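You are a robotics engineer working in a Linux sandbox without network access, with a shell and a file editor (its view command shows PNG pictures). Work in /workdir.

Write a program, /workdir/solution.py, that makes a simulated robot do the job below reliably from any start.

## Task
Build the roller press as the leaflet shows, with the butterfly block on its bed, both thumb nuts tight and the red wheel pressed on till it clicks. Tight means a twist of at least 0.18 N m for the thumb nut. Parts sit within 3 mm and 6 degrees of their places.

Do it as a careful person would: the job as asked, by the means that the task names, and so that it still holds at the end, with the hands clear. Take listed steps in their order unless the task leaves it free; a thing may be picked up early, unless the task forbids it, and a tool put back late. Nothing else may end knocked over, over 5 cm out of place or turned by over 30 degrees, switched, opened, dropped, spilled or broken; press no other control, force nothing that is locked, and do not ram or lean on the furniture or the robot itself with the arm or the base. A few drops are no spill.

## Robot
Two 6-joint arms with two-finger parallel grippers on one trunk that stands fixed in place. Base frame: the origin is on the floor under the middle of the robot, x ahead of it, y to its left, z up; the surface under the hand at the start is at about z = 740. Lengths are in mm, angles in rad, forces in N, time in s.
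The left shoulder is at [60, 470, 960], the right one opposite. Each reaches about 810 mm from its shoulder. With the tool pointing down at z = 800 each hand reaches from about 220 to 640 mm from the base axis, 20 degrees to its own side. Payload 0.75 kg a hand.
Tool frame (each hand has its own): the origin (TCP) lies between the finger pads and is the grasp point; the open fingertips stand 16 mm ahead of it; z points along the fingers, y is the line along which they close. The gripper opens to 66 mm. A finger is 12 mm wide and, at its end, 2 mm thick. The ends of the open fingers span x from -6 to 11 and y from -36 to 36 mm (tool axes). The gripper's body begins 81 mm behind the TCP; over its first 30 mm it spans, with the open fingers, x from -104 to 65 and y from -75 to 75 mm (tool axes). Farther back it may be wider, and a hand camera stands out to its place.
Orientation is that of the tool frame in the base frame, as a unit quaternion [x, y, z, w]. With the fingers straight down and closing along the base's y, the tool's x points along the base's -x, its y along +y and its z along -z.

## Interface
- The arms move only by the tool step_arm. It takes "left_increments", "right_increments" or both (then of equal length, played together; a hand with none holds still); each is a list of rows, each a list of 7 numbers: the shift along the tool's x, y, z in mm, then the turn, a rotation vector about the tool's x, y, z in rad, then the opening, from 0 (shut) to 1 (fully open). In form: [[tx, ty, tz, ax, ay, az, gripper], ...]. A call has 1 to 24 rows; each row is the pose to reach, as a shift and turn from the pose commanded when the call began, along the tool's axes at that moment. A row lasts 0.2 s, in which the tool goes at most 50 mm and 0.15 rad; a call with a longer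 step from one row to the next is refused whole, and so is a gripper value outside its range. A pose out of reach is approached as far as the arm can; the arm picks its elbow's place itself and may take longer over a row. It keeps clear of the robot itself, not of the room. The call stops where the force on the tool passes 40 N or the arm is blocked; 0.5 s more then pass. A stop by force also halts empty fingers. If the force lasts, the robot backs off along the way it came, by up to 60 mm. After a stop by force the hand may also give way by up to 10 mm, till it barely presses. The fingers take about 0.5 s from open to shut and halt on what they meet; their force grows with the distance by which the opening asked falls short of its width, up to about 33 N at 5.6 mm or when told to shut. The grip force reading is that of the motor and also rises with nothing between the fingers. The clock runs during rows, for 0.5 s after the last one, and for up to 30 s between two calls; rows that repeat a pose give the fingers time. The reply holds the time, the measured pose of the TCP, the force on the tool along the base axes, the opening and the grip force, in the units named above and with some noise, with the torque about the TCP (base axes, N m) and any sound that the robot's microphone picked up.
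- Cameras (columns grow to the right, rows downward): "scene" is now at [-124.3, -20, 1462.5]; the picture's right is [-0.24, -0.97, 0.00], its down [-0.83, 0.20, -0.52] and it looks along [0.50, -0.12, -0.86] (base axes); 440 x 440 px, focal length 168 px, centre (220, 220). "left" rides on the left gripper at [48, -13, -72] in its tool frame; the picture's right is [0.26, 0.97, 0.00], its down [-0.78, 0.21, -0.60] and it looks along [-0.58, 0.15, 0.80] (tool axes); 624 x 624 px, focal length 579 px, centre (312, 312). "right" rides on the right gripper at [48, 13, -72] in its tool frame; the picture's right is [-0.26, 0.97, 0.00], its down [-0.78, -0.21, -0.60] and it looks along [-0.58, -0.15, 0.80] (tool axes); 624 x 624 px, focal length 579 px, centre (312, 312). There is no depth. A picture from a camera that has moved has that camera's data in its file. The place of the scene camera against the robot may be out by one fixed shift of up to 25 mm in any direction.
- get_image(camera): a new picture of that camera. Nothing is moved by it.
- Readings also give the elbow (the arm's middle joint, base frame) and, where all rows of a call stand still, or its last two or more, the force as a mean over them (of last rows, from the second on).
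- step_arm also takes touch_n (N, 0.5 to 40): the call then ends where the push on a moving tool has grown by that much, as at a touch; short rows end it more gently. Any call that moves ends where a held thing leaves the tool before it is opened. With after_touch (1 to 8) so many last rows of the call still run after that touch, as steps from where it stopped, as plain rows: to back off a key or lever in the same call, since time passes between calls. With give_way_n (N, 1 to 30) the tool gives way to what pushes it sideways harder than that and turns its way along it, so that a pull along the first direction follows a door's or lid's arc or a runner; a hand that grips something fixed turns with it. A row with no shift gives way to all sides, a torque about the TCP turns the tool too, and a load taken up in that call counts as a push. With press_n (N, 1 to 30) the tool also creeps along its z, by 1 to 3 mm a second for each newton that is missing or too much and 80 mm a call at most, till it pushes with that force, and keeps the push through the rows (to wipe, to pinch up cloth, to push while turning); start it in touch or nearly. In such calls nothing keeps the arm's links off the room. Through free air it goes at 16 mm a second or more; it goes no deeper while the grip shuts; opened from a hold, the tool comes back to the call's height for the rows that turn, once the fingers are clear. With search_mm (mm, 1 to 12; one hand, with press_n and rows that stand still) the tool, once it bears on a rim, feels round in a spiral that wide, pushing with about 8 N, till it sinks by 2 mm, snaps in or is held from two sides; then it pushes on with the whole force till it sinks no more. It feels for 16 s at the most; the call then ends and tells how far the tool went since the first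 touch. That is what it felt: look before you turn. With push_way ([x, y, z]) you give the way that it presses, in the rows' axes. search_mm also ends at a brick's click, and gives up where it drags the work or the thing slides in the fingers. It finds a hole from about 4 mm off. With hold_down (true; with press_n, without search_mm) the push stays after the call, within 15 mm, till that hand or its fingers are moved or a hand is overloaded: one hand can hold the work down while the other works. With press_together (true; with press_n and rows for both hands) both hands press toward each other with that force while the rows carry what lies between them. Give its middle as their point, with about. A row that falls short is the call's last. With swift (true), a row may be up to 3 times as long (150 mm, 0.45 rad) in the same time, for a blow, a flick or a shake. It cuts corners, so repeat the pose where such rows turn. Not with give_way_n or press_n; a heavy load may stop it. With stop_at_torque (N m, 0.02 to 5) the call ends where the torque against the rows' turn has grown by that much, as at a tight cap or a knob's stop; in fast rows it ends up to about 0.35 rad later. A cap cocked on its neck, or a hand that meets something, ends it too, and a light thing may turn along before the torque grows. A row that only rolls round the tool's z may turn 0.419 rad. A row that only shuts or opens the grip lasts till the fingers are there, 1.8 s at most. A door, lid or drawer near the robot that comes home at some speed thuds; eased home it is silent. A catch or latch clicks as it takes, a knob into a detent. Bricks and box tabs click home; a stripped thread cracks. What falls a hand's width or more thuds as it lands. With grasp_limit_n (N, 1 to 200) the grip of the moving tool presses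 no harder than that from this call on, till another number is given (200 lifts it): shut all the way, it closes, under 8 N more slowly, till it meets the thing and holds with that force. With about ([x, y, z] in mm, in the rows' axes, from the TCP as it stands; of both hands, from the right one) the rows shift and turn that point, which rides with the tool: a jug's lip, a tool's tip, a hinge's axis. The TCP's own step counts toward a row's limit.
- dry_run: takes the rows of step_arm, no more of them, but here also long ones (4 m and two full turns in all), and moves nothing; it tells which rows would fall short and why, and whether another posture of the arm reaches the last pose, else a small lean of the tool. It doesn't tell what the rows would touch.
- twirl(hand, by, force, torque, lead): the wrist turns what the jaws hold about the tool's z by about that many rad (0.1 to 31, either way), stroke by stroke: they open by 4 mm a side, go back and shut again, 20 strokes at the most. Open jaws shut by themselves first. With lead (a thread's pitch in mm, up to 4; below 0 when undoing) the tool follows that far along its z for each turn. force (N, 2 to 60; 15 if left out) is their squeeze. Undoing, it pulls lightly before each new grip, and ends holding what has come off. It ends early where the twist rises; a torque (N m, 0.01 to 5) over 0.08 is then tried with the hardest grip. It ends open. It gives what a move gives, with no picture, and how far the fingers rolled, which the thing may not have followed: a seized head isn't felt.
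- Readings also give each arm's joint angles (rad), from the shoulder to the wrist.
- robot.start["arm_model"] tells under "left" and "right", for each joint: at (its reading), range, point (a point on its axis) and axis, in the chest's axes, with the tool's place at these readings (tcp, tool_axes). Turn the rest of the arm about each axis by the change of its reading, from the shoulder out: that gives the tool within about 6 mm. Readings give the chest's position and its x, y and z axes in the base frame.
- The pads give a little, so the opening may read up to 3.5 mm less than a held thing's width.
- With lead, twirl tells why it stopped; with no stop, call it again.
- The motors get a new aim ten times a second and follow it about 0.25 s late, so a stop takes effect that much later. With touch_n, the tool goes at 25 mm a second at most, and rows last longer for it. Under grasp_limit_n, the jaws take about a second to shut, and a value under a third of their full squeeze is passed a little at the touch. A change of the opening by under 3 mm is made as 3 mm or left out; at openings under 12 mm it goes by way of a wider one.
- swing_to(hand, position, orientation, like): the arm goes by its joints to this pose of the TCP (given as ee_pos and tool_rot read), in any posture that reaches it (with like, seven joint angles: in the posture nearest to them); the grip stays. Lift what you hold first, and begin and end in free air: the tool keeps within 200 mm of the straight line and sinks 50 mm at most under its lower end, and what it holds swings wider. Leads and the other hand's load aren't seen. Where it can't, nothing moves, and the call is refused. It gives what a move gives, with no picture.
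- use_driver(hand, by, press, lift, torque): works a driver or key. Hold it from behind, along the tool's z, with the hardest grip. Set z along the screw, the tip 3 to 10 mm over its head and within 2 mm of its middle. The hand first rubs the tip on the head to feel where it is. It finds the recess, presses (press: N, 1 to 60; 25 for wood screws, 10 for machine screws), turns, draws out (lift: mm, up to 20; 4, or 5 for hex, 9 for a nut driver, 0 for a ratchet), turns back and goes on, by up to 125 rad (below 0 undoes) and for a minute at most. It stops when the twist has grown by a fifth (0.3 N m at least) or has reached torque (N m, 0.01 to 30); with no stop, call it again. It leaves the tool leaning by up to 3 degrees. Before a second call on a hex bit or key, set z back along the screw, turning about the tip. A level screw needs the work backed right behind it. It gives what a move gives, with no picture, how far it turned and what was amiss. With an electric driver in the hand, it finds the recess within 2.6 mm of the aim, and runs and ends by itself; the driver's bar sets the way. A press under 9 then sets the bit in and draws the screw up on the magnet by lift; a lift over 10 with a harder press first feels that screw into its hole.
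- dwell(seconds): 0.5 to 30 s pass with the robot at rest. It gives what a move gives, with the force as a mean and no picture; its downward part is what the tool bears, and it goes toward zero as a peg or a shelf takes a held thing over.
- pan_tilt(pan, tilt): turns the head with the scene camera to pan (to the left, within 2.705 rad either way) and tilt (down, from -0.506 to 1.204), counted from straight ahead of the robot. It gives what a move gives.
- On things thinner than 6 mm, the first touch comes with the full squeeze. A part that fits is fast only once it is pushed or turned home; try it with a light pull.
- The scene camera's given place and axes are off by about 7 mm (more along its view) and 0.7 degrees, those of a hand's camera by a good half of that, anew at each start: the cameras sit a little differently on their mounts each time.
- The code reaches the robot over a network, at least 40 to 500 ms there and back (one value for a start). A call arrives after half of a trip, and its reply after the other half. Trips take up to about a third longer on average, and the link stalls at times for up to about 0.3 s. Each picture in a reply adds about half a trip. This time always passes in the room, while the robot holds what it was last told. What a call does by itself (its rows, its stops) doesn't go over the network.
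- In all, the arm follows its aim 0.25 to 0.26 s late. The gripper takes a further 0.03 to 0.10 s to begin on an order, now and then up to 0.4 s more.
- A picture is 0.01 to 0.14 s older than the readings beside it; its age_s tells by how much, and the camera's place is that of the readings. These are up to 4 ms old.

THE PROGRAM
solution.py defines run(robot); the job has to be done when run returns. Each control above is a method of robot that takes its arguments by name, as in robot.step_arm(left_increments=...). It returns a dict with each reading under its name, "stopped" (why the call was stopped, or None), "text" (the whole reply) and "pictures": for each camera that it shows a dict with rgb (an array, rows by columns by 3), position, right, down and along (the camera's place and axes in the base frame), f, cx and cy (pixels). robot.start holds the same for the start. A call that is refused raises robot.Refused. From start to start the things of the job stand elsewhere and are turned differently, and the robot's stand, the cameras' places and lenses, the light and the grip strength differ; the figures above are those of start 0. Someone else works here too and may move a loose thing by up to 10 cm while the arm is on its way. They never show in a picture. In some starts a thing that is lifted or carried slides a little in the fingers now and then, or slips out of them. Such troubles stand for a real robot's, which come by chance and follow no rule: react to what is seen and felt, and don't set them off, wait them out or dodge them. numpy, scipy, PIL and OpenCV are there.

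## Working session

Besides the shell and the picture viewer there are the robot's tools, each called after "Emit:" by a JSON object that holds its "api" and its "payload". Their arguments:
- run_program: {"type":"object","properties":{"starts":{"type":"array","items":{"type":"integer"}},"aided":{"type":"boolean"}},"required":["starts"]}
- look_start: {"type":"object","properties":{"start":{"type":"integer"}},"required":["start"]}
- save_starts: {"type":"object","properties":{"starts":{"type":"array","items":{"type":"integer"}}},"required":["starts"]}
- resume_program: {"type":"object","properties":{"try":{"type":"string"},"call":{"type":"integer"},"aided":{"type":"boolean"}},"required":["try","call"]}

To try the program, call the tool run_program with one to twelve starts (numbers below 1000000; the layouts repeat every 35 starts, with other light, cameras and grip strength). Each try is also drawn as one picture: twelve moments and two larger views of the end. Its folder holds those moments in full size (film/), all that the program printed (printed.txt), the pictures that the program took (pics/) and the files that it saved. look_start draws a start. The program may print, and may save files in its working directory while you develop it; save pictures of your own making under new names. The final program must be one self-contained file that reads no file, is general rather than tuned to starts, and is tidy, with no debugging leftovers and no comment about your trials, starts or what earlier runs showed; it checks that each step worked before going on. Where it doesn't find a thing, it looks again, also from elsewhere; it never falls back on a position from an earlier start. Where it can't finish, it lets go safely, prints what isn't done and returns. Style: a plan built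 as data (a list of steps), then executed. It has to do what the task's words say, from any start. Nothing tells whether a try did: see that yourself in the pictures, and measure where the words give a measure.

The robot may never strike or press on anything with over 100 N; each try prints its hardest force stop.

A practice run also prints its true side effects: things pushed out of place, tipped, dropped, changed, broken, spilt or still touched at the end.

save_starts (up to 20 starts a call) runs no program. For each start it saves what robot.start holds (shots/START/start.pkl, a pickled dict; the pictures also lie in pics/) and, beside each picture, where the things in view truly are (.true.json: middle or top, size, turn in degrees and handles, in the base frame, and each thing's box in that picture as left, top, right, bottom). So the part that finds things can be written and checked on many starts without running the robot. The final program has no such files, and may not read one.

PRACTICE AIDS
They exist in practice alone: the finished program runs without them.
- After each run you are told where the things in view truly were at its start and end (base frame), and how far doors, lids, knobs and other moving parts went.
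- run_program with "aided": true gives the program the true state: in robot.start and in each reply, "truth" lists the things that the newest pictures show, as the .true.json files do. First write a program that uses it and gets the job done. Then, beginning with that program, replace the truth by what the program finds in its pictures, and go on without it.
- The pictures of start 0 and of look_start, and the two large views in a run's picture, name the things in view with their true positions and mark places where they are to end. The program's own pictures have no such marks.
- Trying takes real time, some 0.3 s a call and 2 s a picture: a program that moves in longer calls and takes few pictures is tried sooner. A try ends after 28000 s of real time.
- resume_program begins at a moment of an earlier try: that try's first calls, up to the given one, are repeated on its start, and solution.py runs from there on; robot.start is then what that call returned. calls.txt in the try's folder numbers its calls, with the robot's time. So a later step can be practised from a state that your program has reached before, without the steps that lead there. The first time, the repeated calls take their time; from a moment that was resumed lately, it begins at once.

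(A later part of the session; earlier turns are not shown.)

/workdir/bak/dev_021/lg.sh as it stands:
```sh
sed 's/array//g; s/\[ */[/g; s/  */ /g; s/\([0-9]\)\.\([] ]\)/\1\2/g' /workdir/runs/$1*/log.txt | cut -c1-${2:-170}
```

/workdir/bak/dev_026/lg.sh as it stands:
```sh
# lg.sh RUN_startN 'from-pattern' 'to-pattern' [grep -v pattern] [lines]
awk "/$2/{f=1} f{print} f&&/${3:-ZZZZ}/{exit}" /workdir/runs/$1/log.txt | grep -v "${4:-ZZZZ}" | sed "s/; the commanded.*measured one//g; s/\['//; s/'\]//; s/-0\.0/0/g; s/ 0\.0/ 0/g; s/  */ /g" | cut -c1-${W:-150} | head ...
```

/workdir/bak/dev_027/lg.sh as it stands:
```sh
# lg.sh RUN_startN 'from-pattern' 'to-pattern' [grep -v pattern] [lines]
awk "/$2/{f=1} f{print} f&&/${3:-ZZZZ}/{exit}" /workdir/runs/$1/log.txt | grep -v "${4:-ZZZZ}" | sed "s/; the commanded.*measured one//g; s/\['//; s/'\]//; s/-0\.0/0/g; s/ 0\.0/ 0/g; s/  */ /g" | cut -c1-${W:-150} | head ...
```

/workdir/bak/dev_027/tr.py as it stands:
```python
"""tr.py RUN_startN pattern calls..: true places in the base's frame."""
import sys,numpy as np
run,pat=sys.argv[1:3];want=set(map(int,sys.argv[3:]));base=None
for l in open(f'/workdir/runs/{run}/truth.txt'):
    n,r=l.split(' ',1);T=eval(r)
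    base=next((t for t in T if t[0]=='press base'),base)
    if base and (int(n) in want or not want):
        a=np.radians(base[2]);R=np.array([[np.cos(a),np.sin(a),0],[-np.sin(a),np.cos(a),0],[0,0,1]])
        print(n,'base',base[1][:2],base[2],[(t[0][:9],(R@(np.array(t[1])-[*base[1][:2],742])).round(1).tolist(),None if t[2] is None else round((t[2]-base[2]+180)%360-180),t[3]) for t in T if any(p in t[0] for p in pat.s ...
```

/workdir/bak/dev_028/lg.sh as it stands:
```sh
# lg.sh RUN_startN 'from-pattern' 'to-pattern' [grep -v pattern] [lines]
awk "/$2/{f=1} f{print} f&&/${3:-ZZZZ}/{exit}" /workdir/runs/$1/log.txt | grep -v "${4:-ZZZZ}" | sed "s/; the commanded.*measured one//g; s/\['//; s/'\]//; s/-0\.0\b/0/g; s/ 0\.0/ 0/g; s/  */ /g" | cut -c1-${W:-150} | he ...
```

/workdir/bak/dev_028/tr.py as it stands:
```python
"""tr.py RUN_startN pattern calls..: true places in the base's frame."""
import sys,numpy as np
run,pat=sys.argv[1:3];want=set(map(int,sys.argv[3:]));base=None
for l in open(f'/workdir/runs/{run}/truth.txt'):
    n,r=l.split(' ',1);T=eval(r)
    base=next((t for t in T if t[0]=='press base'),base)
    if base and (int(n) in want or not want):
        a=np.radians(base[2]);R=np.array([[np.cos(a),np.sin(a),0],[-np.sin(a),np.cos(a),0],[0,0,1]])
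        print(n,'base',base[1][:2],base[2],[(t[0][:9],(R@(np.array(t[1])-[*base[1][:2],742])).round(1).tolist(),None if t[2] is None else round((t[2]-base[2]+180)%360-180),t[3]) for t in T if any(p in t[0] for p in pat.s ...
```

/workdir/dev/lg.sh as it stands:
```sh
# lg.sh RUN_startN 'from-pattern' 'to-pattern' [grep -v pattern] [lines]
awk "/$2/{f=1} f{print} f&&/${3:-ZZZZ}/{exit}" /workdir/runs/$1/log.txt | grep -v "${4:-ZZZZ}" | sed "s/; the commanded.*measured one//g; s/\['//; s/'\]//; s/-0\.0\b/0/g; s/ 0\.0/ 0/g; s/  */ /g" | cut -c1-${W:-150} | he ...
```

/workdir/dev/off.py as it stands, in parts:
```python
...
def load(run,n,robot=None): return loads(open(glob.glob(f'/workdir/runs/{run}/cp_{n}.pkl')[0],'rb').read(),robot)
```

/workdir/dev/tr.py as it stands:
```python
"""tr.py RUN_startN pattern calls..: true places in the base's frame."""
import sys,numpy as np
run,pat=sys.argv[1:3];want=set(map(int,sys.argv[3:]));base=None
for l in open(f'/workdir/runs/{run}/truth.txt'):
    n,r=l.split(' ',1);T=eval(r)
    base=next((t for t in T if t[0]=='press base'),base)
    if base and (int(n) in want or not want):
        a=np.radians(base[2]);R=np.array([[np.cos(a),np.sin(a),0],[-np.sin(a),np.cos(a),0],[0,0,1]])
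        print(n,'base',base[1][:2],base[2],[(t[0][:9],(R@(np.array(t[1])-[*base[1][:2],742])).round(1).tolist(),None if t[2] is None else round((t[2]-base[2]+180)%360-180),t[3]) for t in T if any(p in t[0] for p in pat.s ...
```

```bash
cd /workdir/dev; grep -h "SITED\|RETRIEVE" ../runs/028_start{0,2,7,8,11,18,26,30}/log.txt; for s in 0 2 7 8 11 18 26 30; do python3 sum.py 028 $s | tr -d '\n' | cut -c1-900; echo; done; tail -3 ../runs/028_start30/truth.txt | cut -c1-1500
```

```text
[106 244] SITED 349.2 -67.3 742.1 0.0 0.0 62.8 for 363.3 -70.3 742.0 0.0 0.0 63.0
[143 350] SITED 310.8 -41.6 742.0 0.0 -0.0 99.8 for 311.7 -24.0 741.9 0.0 0.0 90.0
[109 262] SITED 327.1 -25.1 742.1 0.0 0.0 80.1 for 314.4 -34.4 741.7 0.0 0.0 81.0
[778 1353] RETRIEVE 326.7 -26.3 741.6 0.1 0.1 79.9
[795 1386] RETRIEVE 326.7 -26.3 741.6 0.1 0.1 79.9
[796 1386] RETRIEVE 326.7 -26.3 741.6 0.1 0.1 79.9
[799 1393] RETRIEVE 326.7 -26.3 741.6 0.1 0.1 79.9
[802 1398] RETRIEVE 326.7 -26.3 741.6 0.1 0.1 79.9
[808 1408] RETRIEVE 326.7 -26.4 741.6 0.1 0.1 79.9
[825 1444] RETRIEVE 326.7 -26.4 741.6 0.1 0.1 79.9
[109 239] SITED 412.9 -80.9 742.0 0.0 -0.0 162.1 for 408.1 -82.1 741.9 0.0 0.0 162.0
[116 245] SITED 314.7 -32.7 741.9 -0.0 0.0 90.6 for 312.6 -29.6 741.9 0.0 0.0 90.0
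[1069 1636] RETRIEVE 315.4 -32.7 742.0 0.1 -0.0 90.6
[1072 1641] RETRIEVE 315.4 -32.7 742.0 0.1 -0.0 90.6
[1075 1647] RETRIEVE 315.4 -32.7 742.0 0.1 -0.0 90.6
[1078 1651] RETRIEVE 315.4 -32.7 742.0 0.1 -0.0 90.6
[1081 1655] RETRIEVE 295.2 -62.4 742.2 -0.0 0.0 71.1
[108 229] SITED 317.7 -9.0 742.0 0.0 -0.0 -85.8 for 313.2 0.3 741.9 0.0 0.0 -90.0
[147 325] SITED 306.9 -48.6 741.9 0.0 0.0 93.3 for 305.0 -42.5 741.3 0.0 0.0 90.0
[123 293] SITED 328.8 -123.3 742.3 0.0 -0.0 -8.0 for 319.3 -116.0 741.6 0.0 0.0 -9.0
[143 335] RETRIEVE 349.9 -122.8 742.0 -0.0 0.0 13.3
0 Fr@244  106:cheek0la^ba+^ba  143:cheek1la^baaa+  201:beari2lra+  256:beari3la+  294:drive4la+  333:bed5l!337  342:bed5lra^ba^baa^ba^baa^ba^baa+  432:bed6lrraa+  523:bed7ra+!578  579:bed7^ber  624:butte8r^beaaaaaaa^bea!718  720:butte8!720  721:butte8!721  722:butte8!722 T1122

2 Flr@350  143:cheek0la+  181:cheek1la+  217:beari2la+  249:beari3lra+  309:drive4laa+  368:bed5la+  404:bed6la+  445:bed7rF!448  449:bed7raa+  514:butte8rra+(0.7 -0.6 1.6)  572:top9la+(-1.3 -1.0 0.5)  629:bed7(-0.6 1.3 0.2)  636:press10raa+  676:top9(-1.7 -0.9 0.8)  682:press11raa+^ch  743:top9^tor  777:bridg12ra+  811:thumb13ra+ssssssssT  977:thumb14F!977  978:thumb14F!981  982:thumb14F!985  986:thumb14F!989 T1838

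7 r@262  109:cheek0la^ba+^ba  151:cheek1la+  192:beari2la+  228:beari3laa+  282:drive4la+  322:bed5la+  361:bed6la+  395:bed7ra+^be(-0.4 1.3 -0.8)  430:butte8ra+(0.8 0.0 1.3)  467:top9laa+^ba(1.5 -0.2 0.2)  523:bed7  529:press10ra+  563:top9  569:press11rrra+^ch  652:top9(1.6 -0.2 0.7)  658:bridg12ra+  698:thumb13raaa+ssR!782  787:thumb13RRFRRRFFRF!828  829:thumb13^bar!837  838:thumb13raS!881!886!888 T1548

8 r@239  109:cheek0la+  146:cheek1lraaaaa+  246:beari2laa+^baS^ba(-0.2 0.1 1.5)  289:beari3lra+  348:drive4la+  388:bed5lraaa^baa^baa^ba^baa^baa^baa^baa^baa^ba+^ba  523:bed6lraaaa+  612:bed7ra+!647  648:bed7l  678:butte8raa+(1.3 1.4 0.8)  749:top9la+  787:bed7ra+S  852:press10ra+  887:top9  893:press11raa+^pr!930  931:press11r^ch!958  959:press11^chr^ch^ch^pr^ch!987  988:press11r^pr^pr!1015 T1568

11 Frr@245  116:cheek0la+  153:cheek1laa+  201:beari2la+  236:beari3la+  276:drive4la+(2.0 0.7 0.3)  316:bed5lSaaa+S(1.6 0.5 -0.0)  425:bed6laa+^ba^be!485  486:bed6^ber^beS  517:bed7ra+(-1.7 0.7 -1.7)  573:butte8ra+(-0.7 -0.4 1.5)  610:top9la+  646:bed7(-0.0 1.4 0.4)  652:press10ra+!679  686:press10^pr  692:top9  698:press11ra+  734:top9r  761:bridg12raaa+  812:thumb13ra+ssssssssT  984:thumb14rSaa+ss!1058  1063:thumb14RFRRRRF!1171  1172:thumb14!1244  1245:thumb14!1317 T2048

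18 r@229  108:cheek0la+  148:cheek1la+  181:beari2la+  216:beari3la+^ch!254  255:beari3  262:drive4la+(2.1 0.3 0.4)  319:bed5lSaa+  357:bed6la+(-0.4 -0.2 -1.7)  391:bed7ra+  425:butte8ra+  461:top9la+  500:bed7(-0.2 1.8 0.2)  506:press10ra+  540:top9l  580:press11ra+!625  626:press11  634:top9  640:bridg12r!650F  657:bridg12rS!675  676:bridg12a+  699:thumb13ra+sssssssT  846:thumb14F!846  847:thumb14r!855  860:thumb14raaaaaaaaaaaaaaa!980  981:thumb14aaaaaaaa^ba!1051F T1492

26 FF[('bearing', 1)]rr@325  147:cheek0la+  181:cheek1lS!193  194:cheek1a+  222:beari2laa+  260:beari3laa+  315:drive4la+(-1.5 -0.9 0.6)  369:bed5la+  408:bed6laa+  444:bed7F!444  445:bed7F!448  449:bed7rF!456  457:bed7F!461 T801

30 FFr!115@293  123:cheek0lR!144  145:cheek0raa+  198:cheek1laaSaaaa+  270:beari2ra+  306:beari3la+  341:drive4la+  376:bed5lra+  435:bed6lra+  496:bed7ra+(-0.9 1.7 0.4)  532:butte8ra+(0.3 2.0 1.2)  571:top9lra+  628:bed7  635:press10ra+^pr(-0.5 -1.2 2.1)  668:top9  674:press11rra+  730:top9  737:bridg12ra+  768:thumb13ra+ssssssT  903:thumb14ra+sssssss!1047  1054:thumb14^barT  1087:wheel15ra+!1120  1125:wheel15r!1146  1151:wheel15r!1173  1178:wheel15lr!1211 T2116

1198 [('press base', [346.0, -133.0, 805.0], 19.0, 0), ('slotted cheek', [302.0, -148.0, 800.0], -161.0, 0), ('brass bearing', [391.0, -118.0, 786.0], 19.0, 0), ('pressure block', [390.0, -118.0, 835.0], 19.0, 2), ('bed rest', [362.0, -181.0, 781.0], -161.0, 0), ('slotted cheek', [391.0, -118.0, 800.0], 19.0, 0), ('brass bearing', [302.0, -148.0, 786.0], -161.0, 0), ('pressure block', [302.0, -148.0, 835.0], -161.0, 1), ('bed rest', [330.0, -86.0, 781.0], -161.0, 0), ('drive roller', [364.0, -127.0, 790.0], -47.0, 90), ('top roller', [345.0, -134.0, 828.0], -71.0, 90), ('press bed', [346.0, -133.0, 811.0], 19.0, 0),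 ('butterfly printing block', [365.0, -185.0, 820.0], 19.0, 0), ('press bridge', [346.0, -132.0, 855.0], 19.0, 0), ('thumb nut', [406.0, -96.0, 867.0], -127.0, 0), ('hand wheel', [438.0, -102.0, 790.0], 109.0, 90)]
1202 [('press base', [346.0, -133.0, 805.0], 19.0, 0), ('slotted cheek', [302.0, -148.0, 800.0], -161.0, 0), ('brass bearing', [391.0, -118.0, 786.0], 19.0, 0), ('bed rest', [362.0, -181.0, 781.0], -161.0, 0), ('slotted cheek', [391.0, -118.0, 800.0], 19.0, 0), ('brass bearing', [302.0, -148.0, 786.0], -161.0, 0), ('pressure block', [302.0, -148.0, 835.0], -161.0, 1), ('bed rest', [330.0, -86.0, 781.0], -161.0, 0), ('drive roller', [364.0, -128.0, 790.0], 24.0, 90), ('top roller', [345.0, -134.0, 828.0], -71.0, 90), ('press bed', [346.0, -133.0, 811.0], 19.0, 0), ('butterfly printing block', [365.0, -185.0, 820.0], 19.0, 0), ('press bridge', [346.0, -132.0, 855.0], 19.0, 0), ('thumb nut', [406.0, -96.0, 867.0], -127.0, 0), ('hand wheel', [438.0, -103.0, 791.0], 110.0, 90), ('roller board', [445.0, 133.0, 747.0], -91.0, 0)]
1204 [('press base', [346.0, -133.0, 805.0], 19.0, 0), ('slotted cheek', [302.0, -148.0, 800.0], -161.0, 0), ('brass bearing', [391.0, -118.0, 786.0], 19.0, 0), ('bed rest', [362.0, -181.0, 781.0], -161.0, 0), ('slotted cheek', [391.0, -118.0, 800.0], 19.0, 0), ('brass bearing', [302.0, -148.0, 786.0], -161.0, 0), ('pressure block', [302.0, -148.0, 835.0], -161.0, 1), ('bed rest', [330.0, -86.0, 781.0], -161.0, 0), ('drive roller', [364.0, -128.0, 790.0], 24.0, 90), ('top roller', [345.0, -134.0, 828.0], -70.0, 90), ('press bed', [346.0, -133.0, 811.0], 19.0, 0), ('butterfly printing block', [365.0, -185.0, 820.0], 19.0, 0), ('press bridge', [346.0, -132.0, 855.0], 19.0, 0), ('thumb nut', [406.0, -96.0, 867.0], -127.0, 0), ('hand wheel', [438.0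, -103.0, 791.0], 110.0, 90), ('roller board', [445.0, 133.0, 747.0], -91.0, 0)]
```

```bash
cd /workdir; ls shots/0 shots/0/pics; python3 -c "
import json
d=json.load(open('shots/0/pics/000_scene.true.json'))
print(str(d)[:2500])"
```

```text
shots/0:
pics
start.pkl

shots/0/pics:
000_left.json
000_left.png
000_left.true.json
000_right.json
000_right.png
000_right.true.json
000_scene.json
000_scene.png
000_scene.true.json
{'time_s': 0.0, 'things': [{'name': 'press base', 'centre': [552.0, -66.0, 805.0], 'size': [170.0, 140.0, 129.0], 'yaw': 179.0, 'tilt': 0, 'foot_top_z': [740.0, 869.0], 'box': [185, 155, 215, 195]}, {'name': 'slotted cheek', 'centre': [602.0, 270.0, 796.0], 'size': [14.0, 56.0, 100.0], 'yaw': -90.0, 'tilt': 0, 'foot_top_z': [746.0, 846.0], 'box': [129, 167, 140, 189]}, {'name': 'brass bearing', 'centre': [381.0, 167.0, 756.0], 'size': [21.0, 26.0, 20.0], 'yaw': 28.0, 'tilt': 0, 'foot_top_z': [746.0, 766.0], 'box': [155, 209, 163, 216]}, {'name': 'pressure block', 'centre': [418.0, -221.0, 753.0], 'size': [21.0, 26.0, 26.0], 'yaw': 50.0, 'tilt': 0, 'foot_top_z': [740.0, 766.0]}, {'name': 'bed rest', 'centre': [627.0, 110.0, 777.0], 'size': [68.0, 12.0, 61.0], 'yaw': -90.0, 'tilt': 0, 'foot_top_z': [746.0, 807.0], 'box': [158, 167, 171, 176]}, {'name': 'slotted cheek', 'centre': [602.0, 205.0, 796.0], 'size': [14.0, 56.0, 100.0], 'yaw': -90.0, 'tilt': 0, 'foot_top_z': [746.0, 846.0], 'box': [142, 165, 152, 187]}, {'name': 'brass bearing', 'centre': [360.0, 295.0, 756.0], 'size': [21.0, 26.0, 20.0], 'yaw': 41.0, 'tilt': 0, 'foot_top_z': [746.0, 766.0], 'box': [127, 217, 136, 225]}, {'name': 'pressure block', 'centre': [428.0, -298.0, 759.0], 'size': [21.0, 26.0, 26.0], 'yaw': 178.0, 'tilt': 0, 'foot_top_z': [746.0, 772.0]}, {'name': 'bed rest', 'centre':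 [572.0, 110.0, 777.0], 'size': [68.0, 12.0, 61.0], 'yaw': -90.0, 'tilt': 0, 'foot_top_z': [746.0, 807.0], 'box': [158, 174, 172, 184]}, {'name': 'drive roller', 'centre': [507.0, 202.0, 761.0], 'size': [30.0, 30.0, 156.0], 'yaw': 180.0, 'tilt': 90, 'foot_top_z': [746.0, 776.0], 'box': [135, 190, 166, 198]}, {'name': 'top roller', 'centre': [447.0, 220.0, 761.0], 'size': [30.0, 30.0, 120.0], 'yaw': -179.0, 'tilt': 90, 'foot_top_z': [746.0, 776.0], 'box': [135, 199, 159, 208]}, {'name': 'press bed', 'centre': [579.0, -260.0, 756.0], 'size': [56.0, 170.0, 12.0], 'yaw': 67.0, 'tilt': 10, 'foot_top_z': [740.0, 772.0], 'box': [225, 160, 238, 183]}, {'name': 'butterfly printing block', 'centre': [605.0, -573.0, 747.0], 'size': [42.0, 36.0, 14.0], 'yaw': 88.0, 'tilt': 0, 'foot_top_z': [740.0, 754.0], 'box': [275, 158, 284, 164]}, {'name': 'press bridge', 'centre': [547.0, -382.0, 758.0], 'size': [164.0, 50.0, 10.0], 'yaw': 0.0, 'tilt': 0, 'foot_top_z': [753.0, 763.0], 'box': [245, 160, 262, 182]}, {'name': 'thumb nut', 'centre': [463.0, -249.0, 752.0], 'size': [25.0, 25.0, 15.0], 'yaw': 6.0, 'tilt': 21, 'foot_top_z':
```

```bash
cd /workdir/dev; ls ../runs/028_start30 | grep -v "^o\|^cp"; W=130 sh lg.sh 028_start30 '^.100[0-9] ' 'STEP 15' 'CHECK' 75; python3 tr.py 028_start30 'nut,bridge' | awk '$1>985 && $1<1090' | cut -c1-220
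```

```text
calls.txt
film
film.png
log.txt
motors.txt
pics
printed.txt
solution.py
truth.txt
[1004 1753] roll -1.68 q -1.688 tw -0.021 w 25.2 F 1.6 1.1 8.6 | 0.2 -0.8 12.9 -179.1 0.5 -44.9
[1005 1756] roll -0.56 q -0.564 tw -0.036 w 24.8 F 0 0.5 7.7 | -0.2 -1.0 12.9 -179.1 1.5 -109.0
[1006 1758] roll 0.56 q 0.552 tw -0.000 w 24.8 F -0.5 -2.6 10.5 | -0.5 -0.8 12.4 179.9 2.0 -172.3
[1007 1760] roll 1.68 q 1.679 tw -0.000 w 24.8 F 0.6 0.3 8.4 | -0.2 -0.2 12.1 179.1 1.3 123.2
[1008 1763] roll 2.80 q 2.793 tw -0.081 w 24.8 F 0 0.2 8.7 | 0.1 -0.3 11.7 179.3 0.3 59.1
[1008 1763] stroke
[1013 1770] see l base e74 p94 s40 u1 | thumb e75 p97 s57 u0 off 0.7 -0.6 1.9 -0.6 -0.4 -0.2
[1014 1770] see r base e75 p93 s9 u8 | thumb e50 p92 s100 u3 off 0.7 -0.6 2.1 -0.3 -0.8 -0.2
[1019 1779] roll -1.69 q -1.689 tw -0.051 w 24.5 F 0.4 -0.2 11.4 | 0.6 -1.3 12.0 -179.2 0.4 -45.0
[1020 1781] roll -0.57 q -0.576 tw -0.024 w 24.5 F 0.9 1.7 12.5 | -0.3 -1.4 11.8 -179.2 1.6 -108.6
[1021 1784] roll 0.55 q 0.545 tw -0.001 w 24.5 F -3.1 -2.4 9.6 | -0.9 -0.6 11.5 179.8 1.9 -172.2
[1022 1786] roll 1.67 q 1.663 tw -0.030 w 24.5 F -0.4 -0.2 9.9 | -0.5 0.3 11.2 179.0 1.1 123.9
[1023 1788] roll 2.79 q 2.775 tw -0.129 w 24.5 F -0.4 0.9 5.0 | 0.3 0.2 10.9 179.4 0.1 59.9
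[1023 1788] stroke
[1028 1796] see l base e73 p95 s40 u0 | thumb e72 p98 s57 u1 off 0.6 -0.8 0.9 -1.0 -0.7 -0.2
[1029 1796] see r base e79 p94 s9 u2 | thumb e59 p95 s100 u4 off 0.7 -0.5 1.0 -0.2 -0.9 -0.2
[1034 1804] roll -1.69 q -1.716 tw -0.222 w 24.8 F 1.8 3.4 8.7 | 0 -0.4 11.0 -179.1 0.6 -43.6
[1035 1805] roll -1.55 q -1.573 tw -0.252 w 24.8 F 3.5 3.1 9.1 | 0 -0.3 10.9 -179.0 0.7 -51.7
[1036 1806] roll -1.41 q -1.440 tw -0.262 w 24.8 F 2.1 3.0 10.1 | -0.1 -0.2 10.9 -178.9 0.9 -59.4
[1037 1807] roll -1.27 q -1.300 tw -0.262 w 25.2 F 0.7 1.1 7.6 | -0.2 -0.2 11.0 -179.0 1.0 -67.4
[1038 1808] roll -1.13 q -1.157 tw -0.207 w 25.2 F 2.3 3.3 9.8 | -0.1 -0.3 10.8 -178.9 1.2 -75.5
[1039 1809] roll -0.99 q -1.025 tw -0.295 w 25.2 F 1.9 1.9 7.2 | -0.2 -0.3 10.7 -179.0 1.4 -83.1
[1040 1810] roll -0.85 q -0.881 tw -0.242 w 25.2 F 1.7 2.9 7.1 | 0.1 -0.4 10.8 -179.0 1.5 -91.3
[1041 1811] roll -0.71 q -0.730 tw -0.178 w 25.2 F 0.3 -0.7 8.2 | 0.2 -1.0 9.7 -179.3 1.5 -100.0
[1042 1812] roll -0.57 q -0.576 tw -0.086 w 24.8 F 0.4 -0.4 7.8 | -0.3 -1.6 9.2 -179.3 1.4 -108.6
[1043 1814] roll 0.55 q 0.527 tw -0.189 w 24.8 F 1.6 1.1 6.4 | -1.9 -0.7 7.9 180.0 1.5 -171.1
[1044 1815] roll 0.69 q 0.674 tw -0.080 w 24.5 F 0.9 -0.2 5.1 | -1.8 -0.4 7.8 179.8 1.5 -179.6
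[1045 1817] roll 1.81 q 1.775 tw -0.372 w 24.1 F 0.6 7.3 -0.2 | -5.1 7.9 7.4 179.1 0.5 118.2
[1046 1818] roll 1.95 q 1.944 tw -0.051 w 22.3 F 1.3 9.9 1.6 | -4.8 9.1 7.1 179.1 0.3 108.6
[1047 1820] step_arm {} STOP:stopped in row 5 (right hand): the held thing left the tool
[1047 1820] TROUBLE stopped in row 5 (right hand): the held thing left the tool
[1048 1822] release [] F -0.2 2.1 -3.4 w 0
[1054 1833] STEP 14 thumb nut
[1059 1842] SHOVED base 0.38->0.66
[1059 1842] see l base e66 p86 s46 u3 | thumb e68 p95 s100 u2 off -0.1 -0.2 0.8 0.3 0.5 -0.2
[1060 1842] see r base e81 p84 s51 u1 | thumb e67 p98 s100 u2 off 0 -0.5 0.6 0.4 0.8 -0.2
[1060 1842] BEHOLD False 2
[1060 1842] take right thumb nut lean 1 w 25 287.1 -167.8 860.2 0.1 0.8 19.2
[1065 1856] see r thumb e57 p95 s100 u3 off 0 -0.6 0.6 0.3 0.7 -0.2
[1067 1859] see r thumb e52 p95 s100 u3 off 0 -0.6 0.6 0.1 0.6 -0.2
[1070 1863] took 24.5 -0.9 0.2 -0.3 0.2 -0.1 0
[1074 1872] see l base e78 p91 s39 u2 | thumb e77 p98 s57 u1 off 0 -0.8 0.7 -0.1 -0.3 -0.4
[1075 1872] see r base e82 p77 s6 u2 | thumb e53 p94 s90 u5 off 0.3 -0.7 0.7 0.7 -0.2 -0.4
[1075 1872] attend eyes 2 q 0.9 0.2 1.9 0 1.0 -2.6
[1079 1878] roll -1.46 q -1.496 tw -0.217 w 24.5 F 2.3 4.8 1.9 | -1.1 1.2 7.8 -179.6 0.8 -62.7
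[1080 1880] roll -1.32 q -1.377 tw -0.446 w 24.5 F 2.7 5.8 3.4 | -1.2 2.2 7.7 -179.5 0.9 -69.4
[1081 1880] roll -1.18 q -1.230 tw -0.374 w 24.8 F 2.2 5.5 2.1 | -1.3 4.0 7.8 -179.2 1.2 -77.6
[1081 1880] TIGHT
[1081 1880] release [] F 2.2 5.5 2.1 w 24.8
[1086 1888] see l base e84 p93 s40 u0 | thumb e76 p95 s100 u1 off 0.3 -0.4 0.5 0.6 0.7 -0.4
[1087 1888] see r base e73 p70 s6 u2 | thumb e74 p81 s100 u6 off -0.1 -0.2 0.7 0.8 0.3 -0.4
[1087 1888] DONE thumb nut off -0.1 -0.2 0.7 0.8 0.3 -0.4
[1087 1888] STEP 15 wheel
998 base [352.0, -125.0] 13.0 [('press bri', [-1.0, 0.2, 114.0], 0, 1), ('thumb nut', [-68.4, -16.0, 128.0], -24, 0), ('thumb nut', [67.2, 15.3, 125.0], -147, 0)]
999 base [352.0, -125.0] 13.0 [('press bri', [-1.0, 0.2, 114.0], 0, 1), ('thumb nut', [-68.4, -16.0, 128.0], -24, 0), ('thumb nut', [67.2, 15.3, 125.0], -147, 0)]
1013 base [351.0, -125.0] 13.0 [('press bri', [0.0, 0.0, 114.0], 0, 1), ('thumb nut', [-67.4, -16.3, 127.0], 19, 0), ('thumb nut', [68.1, 15.1, 125.0], -146, 0)]
1014 base [351.0, -125.0] 13.0 [('press bri', [0.0, 0.0, 114.0], 0, 1), ('thumb nut', [-67.4, -16.3, 127.0], 19, 0), ('thumb nut', [68.1, 15.1, 125.0], -146, 0)]
1028 base [351.0, -125.0] 13.0 [('press bri', [0.0, 0.0, 113.0], 0, 0), ('thumb nut', [-67.4, -16.3, 126.0], 60, 0), ('thumb nut', [68.1, 15.1, 125.0], -146, 0)]
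1029 base [351.0, -125.0] 13.0 [('press bri', [0.0, 0.0, 113.0], 0, 0), ('thumb nut', [-67.4, -16.3, 126.0], 60, 0), ('thumb nut', [68.1, 15.1, 125.0], -146, 0)]
1059 base [346.0, -133.0] 19.0 [('press bri', [0.3, 0.9, 113.0], 0, 0), ('thumb nut', [-67.8, -15.8, 125.0], -94, 0)]
1060 base [346.0, -133.0] 19.0 [('press bri', [0.3, 0.9, 113.0], 0, 0), ('thumb nut', [-67.8, -15.8, 125.0], -94, 0), ('thumb nut', [68.8, 15.5, 125.0], -146, 0)]
1065 base [346.0, -133.0] 19.0 [('press bri', [0.3, 0.9, 113.0], 0, 0), ('thumb nut', [-67.8, -15.8, 125.0], -94, 0)]
1067 base [346.0, -133.0] 19.0 [('press bri', [0.3, 0.9, 113.0], 0, 0), ('thumb nut', [-67.8, -15.8, 125.0], -94, 0)]
1074 base [346.0, -133.0] 19.0 [('press bri', [0.3, 0.9, 113.0], 0, 0), ('thumb nut', [-67.8, -15.8, 125.0], -94, 0)]
1075 base [346.0, -133.0] 19.0 [('press bri', [0.3, 0.9, 113.0], 0, 0), ('thumb nut', [-67.8, -15.8, 125.0], -94, 0)]
1086 base [346.0, -133.0] 19.0 [('press bri', [0.3, 0.9, 113.0], 0, 0), ('thumb nut', [-67.8, -15.8, 125.0], -95, 0)]
1087 base [346.0, -133.0] 19.0 [('press bri', [0.3, 0.9, 113.0], 0, 0), ('thumb nut', [-67.8, -15.8, 125.0], -95, 0)]
```

```bash
cd /workdir/dev; W=140 sh lg.sh 028_start7 'STEP 13' '^.79[0-9] ' 'CHECK\|roll -1\|roll 1\|roll 0' 75; python3 tr.py 028_start7 'nut,bridge' | awk '$1>715 && $1<830' | cut -c1-220 | awk 'NR%2==0'
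```

```text
[698 1225] STEP 13 thumb nut
[698 1225] take right thumb nut lean 5 w 25 453.0 -505.3 742.2 -1.5 -4.5 99.4
[701 1234] exam thumb nut e64 p87 s100 u0 453.8 -505.0 745.4 1.1 0.3 -180.0
[705 1251] see r thumb e50 p98 s100 u9 453.3 -505.6 743.3 1.1 0.5 -180.0
[708 1256] took 24.9 -0.4 0.5 -0.2 -0.4 -0.2 -0.2
[710 1258] see r thumb e52 p96 s90 u1 453.5 -506.3 766.0 1.2 1.1 164.7
[714 1271] see r thumb e56 p94 s90 u1 off 1.4 0.8 24.8 -0.7 -0.3 0.2
[717 1278] see l base e87 p89 s47 u1 | thumb e75 p93 s67 u5 off 1.3 0.2 23.9 -0.6 -0.5 0.2
[718 1278] see r base e68 p93 s20 u1 | thumb e52 p94 s89 u1 off 1.0 0.3 24.1 -0.6 -0.5 0.1
[718 1278] attend eyes 2 q 1.1 0.9 0.6 -0.1 1.6 2.5
[719 1281] bring 17 off 0.2 0.1 17.8 -0.1 -0.3 -0.2 F 0 0.5 1.5 w 24.6
[720 1281] see l base e86 p90 s47 u1 | thumb e80 p94 s69 u1 off 0.1 0.1 17.6 -0.1 -0.4 -0.2
[721 1281] see r base e66 p90 s20 u2 | thumb e53 p94 s89 u1 off 0.1 0 17.6 0 -0.3 -0.2
[722 1284] adv off 2.5 0.2 8.9 0 -0.6 -0.1 F 4.8 8.3 10.8 w 24.6
[723 1284] see l base e80 p88 s49 u0 | thumb e77 p93 s60 u1 off 2.0 0.5 8.9 0 -0.6 0
[724 1284] see r base e70 p89 s28 u2 | thumb e55 p95 s90 u7 off 1.5 0.2 9.0 0.4 0.2 -0.1
[725 1287] adv off 1.7 0.1 9.0 0.3 -0.3 -0.1 F 1.0 4.7 12.2 w 24.6
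[726 1287] see l base e82 p90 s49 u0 | thumb e78 p94 s62 u1 off 1.4 0.3 8.8 0.1 -0.5 -0.1
[727 1287] see r base e70 p87 s29 u1 | thumb e57 p95 s88 u6 off 1.8 0.2 8.8 0.8 0.4 -0.2
[727 1287] not in thumb nut 0 0 0
[729 1292] bring 21 off 1.8 -0.3 20.0 0.4 -0.3 -0.3 F 4.3 8.8 -2.7 w 24.6
[730 1292] see l base e86 p93 s49 u0 | thumb e81 p92 s52 u2 off 1.6 -0.5 19.9 0.2 -0.9 -0.3
[731 1292] see r base e70 p92 s28 u1 | thumb e54 p96 s88 u3 off 2.2 -0.8 20.1 0.3 -0.3 -0.2
[732 1294] bring 17 off 2.4 -0.7 19.1 0.3 -0.5 0 F 7.0 14.8 -0.1 w 24.6
[733 1294] see l base e85 p90 s49 u0 | thumb e78 p91 s70 u10 off 2.1 -0.6 18.6 0.3 -0.6 0
[734 1294] see r base e68 p92 s33 u2 | thumb e51 p96 s88 u1 off 1.9 -0.6 18.7 0.4 -0.5 0
[735 1297] bring 15 off 0.5 1.0 17.5 -0.2 -0.5 0.1 F 7.1 14.8 -0.3 w 24.6
[736 1297] see l base e87 p89 s48 u0 | thumb e78 p93 s69 u2 off 0.5 1.0 17.5 -0.2 -0.5 0.1
[737 1297] see r base e72 p92 s28 u2 | thumb e51 p95 s88 u1 off 0.7 1.0 17.5 -0.2 -0.5 0
[738 1300] adv off 0.9 -0.7 8.6 -0.5 -0.8 0.1 F 4.0 8.1 11.3 w 24.6
[739 1300] see l base e80 p88 s49 u0 | thumb e78 p93 s61 u0 off 0.7 -0.4 8.5 -0.3 -0.8 0.2
[740 1300] see r base e72 p92 s33 u1 | thumb e55 p95 s89 u7 off 2.2 0.2 8.6 0.3 -0.4 0.2
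[740 1300] ENTERED thumb nut 0 -0.7 0
[744 1307] roll 2.80 q 2.789 tw -0.045 w 24.6 F 0.1 1.3 10.8 | 1.7 0 18.8 179.4 -1.6 0.5
[744 1307] stroke
[749 1315] see l base e87 p86 s44 u0 | thumb e81 p98 s33 u3 off 1.2 0.2 8.5 -0.6 -1.2 0.2
[750 1315] see r base e81 p92 s8 u8 | thumb e54 p93 s100 u5 off 0.5 -0.5 8.2 -0.3 -1.0 0.2
[760 1329] roll -0.97 q -0.998 tw -0.162 w 23.4 F 5.6 13.3 5.7 | 3.5 7.8 8.4 -178.9 1.7 -141.5
[761 1330] roll -0.83 q -0.860 tw -0.168 w 23.4 F 6.1 14.5 6.5 | 3.8 7.2 8.3 -178.8 1.9 -149.4
[762 1331] roll -0.69 q -0.714 tw -0.159 w 23.4 F 7.0 13.5 6.0 | 3.9 7.1 8.3 -178.9 2.1 -157.8
[763 1332] roll -0.55 q -0.569 tw -0.119 w 23.4 F 7.5 18.0 8.0 | 3.9 6.3 8.3 -179.0 2.3 -166.2
[764 1333] roll -0.41 q -0.431 tw -0.123 w 23.4 F 3.9 11.2 6.0 | 3.4 6.2 8.2 -179.3 2.3 -174.1
[765 1334] roll -0.27 q -0.284 tw -0.069 w 23.4 F 4.5 12.6 5.5 | 3.2 5.7 8.3 -179.5 2.4 177.4
[768 1340] roll 2.11 q 2.082 tw -0.164 w 23.1 F -2.2 -6.3 15.4 | -9.8 1.0 6.9 -178.9 2.0 41.1
[769 1341] roll 2.25 q 2.227 tw -0.152 w 23.1 F -6.9 -13.6 13.3 | -10.5 1.9 7.1 -178.9 2.2 32.8
[770 1342] roll 2.39 q 2.372 tw -0.114 w 23.1 F -9.5 -20.2 12.8 | -10.9 2.9 7.0 -178.9 2.6 24.6
[771 1343] roll 2.53 q 2.506 tw -0.110 w 23.1 F -4.8 -9.9 15.9 | -11.1 3.9 6.9 -179.1 2.8 17.0
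[772 1344] roll 2.67 q 2.649 tw -0.127 w 23.1 F -6.2 -12.6 14.7 | -10.5 5.0 6.8 -179.3 2.8 8.9
[773 1345] roll 2.80 q 2.786 tw -0.132 w 23.1 F -8.6 -16.4 13.6 | -10.6 6.1 6.8 -179.6 3.1 1.2
[773 1345] stroke
[778 1353] RETRIEVE 326.7 -26.3 741.6 0.1 0.1 79.9
[778 1353] see l base e12 p77 s43 u2 | thumb e29 p70 s57 u6 off 0.5 -0.5 7.1 -0.3 -1.0 0.2
[779 1353] see r base e10 p70 s5 u5 | thumb e15 p70 s100 u3 off 0.5 -0.5 7.1 -0.3 -1.0 0.2
[782 1359] TROUBLE the thumb nut is not between the fingers
[783 1360] release [] F 0 0.2 -2.7 w 0
[787 1366] STEP 13 thumb nut
[795 1386] RETRIEVE 326.7 -26.3 741.6 0.1 0.1 79.9
718 base [321.0, -30.0] 80.0 [('press bri', [0.2, -1.0, 113.0], 0, 0), ('thumb nut', [68.4, 15.1, 148.0], 20, 1)]
721 base [321.0, -30.0] 80.0 [('press bri', [0.2, -1.0, 113.0], 0, 0), ('thumb nut', [67.4, 14.9, 142.0], 19, 1)]
724 base [321.0, -30.0] 80.0 [('press bri', [1.2, -0.8, 113.0], -1, 0), ('thumb nut', [68.4, 15.1, 133.0], 11, 0)]
727 base [321.0, -30.0] 80.0 [('press bri', [1.2, -0.8, 113.0], -1, 0), ('thumb nut', [68.4, 15.1, 133.0], 12, 0)]
731 base [321.0, -30.0] 80.0 [('press bri', [0.2, -1.0, 113.0], -1, 0), ('thumb nut', [68.6, 14.1, 144.0], 12, 1)]
734 base [321.0, -30.0] 80.0 [('press bri', [0.2, -1.0, 113.0], -1, 0), ('thumb nut', [68.6, 14.1, 143.0], 12, 1)]
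737 base [321.0, -30.0] 80.0 [('press bri', [0.2, -1.0, 113.0], -1, 0), ('thumb nut', [67.3, 15.9, 142.0], 12, 1)]
740 base [322.0, -30.0] 79.0 [('press bri', [0.0, 0.0, 113.0], 0, 0), ('thumb nut', [68.0, 17.3, 133.0], 14, 0)]
750 base [322.0, -30.0] 79.0 [('press bri', [0.0, 0.0, 113.0], 0, 0), ('thumb nut', [68.0, 17.3, 133.0], -1, 0)]
779 base [306.0, -39.0] 90.0 [('press bri', [1.0, 0.0, 113.0], 1, 0), ('thumb nut', [68.0, 16.0, 132.0], 175, 0)]
796 base [306.0, -39.0] 90.0 [('press bri', [1.0, 0.0, 113.0], 1, 0), ('thumb nut', [68.0, 17.0, 132.0], 130, 0)]
```

```bash
cd /workdir/dev; W=140 sh lg.sh 028_start7 '^.74[0-9] ' '^.769 ' 'CHECK' 45;  python3 - <<'E'
import numpy as np
np.set_printoptions(precision=3,suppress=True,linewidth=220)
m=np.loadtxt('../runs/028_start7/motors.txt')
for r in m[(m[:,0]>=740)&(m[:,0]<=760)]: print(int(r[0]),r[2:8],((r[8:14]-r[2:8])*1000).round(),r[20:23],r[26])
E
```

```text
[740 1300] see r base e72 p92 s33 u1 | thumb e55 p95 s89 u7 off 2.2 0.2 8.6 0.3 -0.4 0.2
[740 1300] ENTERED thumb nut 0 -0.7 0
[744 1307] roll 2.80 q 2.789 tw -0.045 w 24.6 F 0.1 1.3 10.8 | 1.7 0 18.8 179.4 -1.6 0.5
[744 1307] stroke
[749 1315] see l base e87 p86 s44 u0 | thumb e81 p98 s33 u3 off 1.2 0.2 8.5 -0.6 -1.2 0.2
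[750 1315] see r base e81 p92 s8 u8 | thumb e54 p93 s100 u5 off 0.5 -0.5 8.2 -0.3 -1.0 0.2
[755 1324] roll -1.67 q -1.698 tw -0.163 w 23.7 F 4.4 10.4 8.2 | 0.9 7.0 8.4 -179.1 0.7 -101.5
[756 1325] roll -1.53 q -1.560 tw -0.162 w 23.7 F 6.7 16.9 8.8 | 2.1 7.0 8.6 -178.7 0.8 -109.4
[757 1326] roll -1.39 q -1.419 tw -0.214 w 23.7 F 5.0 12.5 5.8 | 2.3 6.9 8.4 -178.7 1.0 -117.4
[758 1327] roll -1.25 q -1.281 tw -0.189 w 23.4 F 1.4 4.7 4.0 | 2.9 7.7 8.6 -178.7 1.4 -125.3
[759 1328] roll -1.11 q -1.140 tw -0.176 w 23.4 F 1.5 4.9 3.3 | 3.4 7.7 8.5 -178.8 1.5 -133.4
[760 1329] roll -0.97 q -0.998 tw -0.162 w 23.4 F 5.6 13.3 5.7 | 3.5 7.8 8.4 -178.9 1.7 -141.5
[761 1330] roll -0.83 q -0.860 tw -0.168 w 23.4 F 6.1 14.5 6.5 | 3.8 7.2 8.3 -178.8 1.9 -149.4
[762 1331] roll -0.69 q -0.714 tw -0.159 w 23.4 F 7.0 13.5 6.0 | 3.9 7.1 8.3 -178.9 2.1 -157.8
[763 1332] roll -0.55 q -0.569 tw -0.119 w 23.4 F 7.5 18.0 8.0 | 3.9 6.3 8.3 -179.0 2.3 -166.2
[764 1333] roll -0.41 q -0.431 tw -0.123 w 23.4 F 3.9 11.2 6.0 | 3.4 6.2 8.2 -179.3 2.3 -174.1
[765 1334] roll -0.27 q -0.284 tw -0.069 w 23.4 F 4.5 12.6 5.5 | 3.2 5.7 8.3 -179.5 2.4 177.4
[766 1336] roll 0.85 q 0.841 tw 030 w 23.4 F 5.7 9.2 9.8 | -1.6 -0.7 7.7 179.4 1.8 112.3
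[767 1339] roll 1.97 q 1.950 tw -0.133 w 23.1 F -4.4 -12.5 11.1 | -9.2 0.5 7.1 -179.0 1.8 48.7
[768 1340] roll 2.11 q 2.082 tw -0.164 w 23.1 F -2.2 -6.3 15.4 | -9.8 1.0 6.9 -178.9 2.0 41.1
[769 1341] roll 2.25 q 2.227 tw -0.152 w 23.1 F -6.9 -13.6 13.3 | -10.5 1.9 7.1 -178.9 2.2 32.8
741 [ 1.105  0.881  0.752 -0.056  1.518  2.531] [ -0. -23.   1.  -1.  -2.   1.] [3.6 6.4 1.6] 24.6
742 [ 1.105  0.88   0.753 -0.056  1.518  2.531] [ -0. -23.   0.  -1.  -2.   1.] [3.1 7.3 0.6] 24.6
743 [ 1.105  0.878  0.757 -0.056  1.515  2.531] [-0.  4. -3. -1.  1.  1.] [0.9 1.8 9.9] 24.6
744 [ 1.106  0.878  0.757 -0.056  1.517  2.789] [-1.  4. -3.  4.  1. 11.] [ 0.1  1.3 10.8] 24.6
745 [ 1.105  0.878  0.756 -0.054  1.518  2.791] [ -0. -24.   2.  -2.  -4.  -1.] [3.5 9.8 5.3] 24.6
746 [ 1.105  0.878  0.76  -0.054  1.515  2.791] [ -0. -24.  -2.  -2.  -2.  -1.] [4.6 7.8 1.1] 46.5
747 [ 1.105  0.878  0.76  -0.054  1.522 -0.002] [ -0. -23.  -1.  -2.  -8.   2.] [-1.  -1.1  0.3] 46.5
748 [ 1.105  0.878  0.764 -0.055  1.515 -2.793] [ -0. -23.  -6.  -0.  -2.  -7.] [4.  8.2 1.1] 46.5
751 [ 1.108  0.918  0.703 -0.054  1.581 -2.794] [  5.  -0. -28.   1.  11.   7.] [ -5.8 -11.9  -1.3] 46.5
752 [ 1.107  0.917  0.714 -0.053  1.58  -2.794] [  1. -18.  -9.  -1.   1.   3.] [3.  7.3 1.5] 46.5
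753 [ 1.113  0.915  0.719 -0.052  1.573 -2.794] [ -4. -16. -14.  -2.   8.   3.] [ 5.2 13.4  4.1] 24.3
754 [ 1.113  0.918  0.713 -0.054  1.578 -2.793] [ 0.  4.  7.  2. -5.  2.] [ -5.2 -11.1   9.4] 24.3
755 [ 1.122  0.917  0.716 -0.042  1.537 -1.698] [-8.  5.  3. -1. 18. 27.] [ 4.4 10.4  8.2] 23.7
756 [ 1.122  0.917  0.717 -0.042  1.529 -1.56 ] [-8.  5.  3. -1. 23. 29.] [ 6.7 16.9  8.8] 23.7
757 [ 1.122  0.918  0.715 -0.042  1.527 -1.419] [-8.  4.  5. -1. 23. 28.] [ 5.  12.5  5.8] 23.7
758 [ 1.123  0.92   0.709 -0.04   1.527 -1.281] [-9.  1. 10. -3. 20. 30.] [1.4 4.7 4. ] 23.4
759 [ 1.123  0.924  0.702 -0.042  1.528 -1.14 ] [-10.  -3.  17.  -2.  16.  29.] [1.5 4.9 3.3] 23.4
760 [ 1.123  0.924  0.703 -0.042  1.525 -0.998] [-9. -3. 17. -4. 17. 27.] [ 5.6 13.3  5.7] 23.4
```

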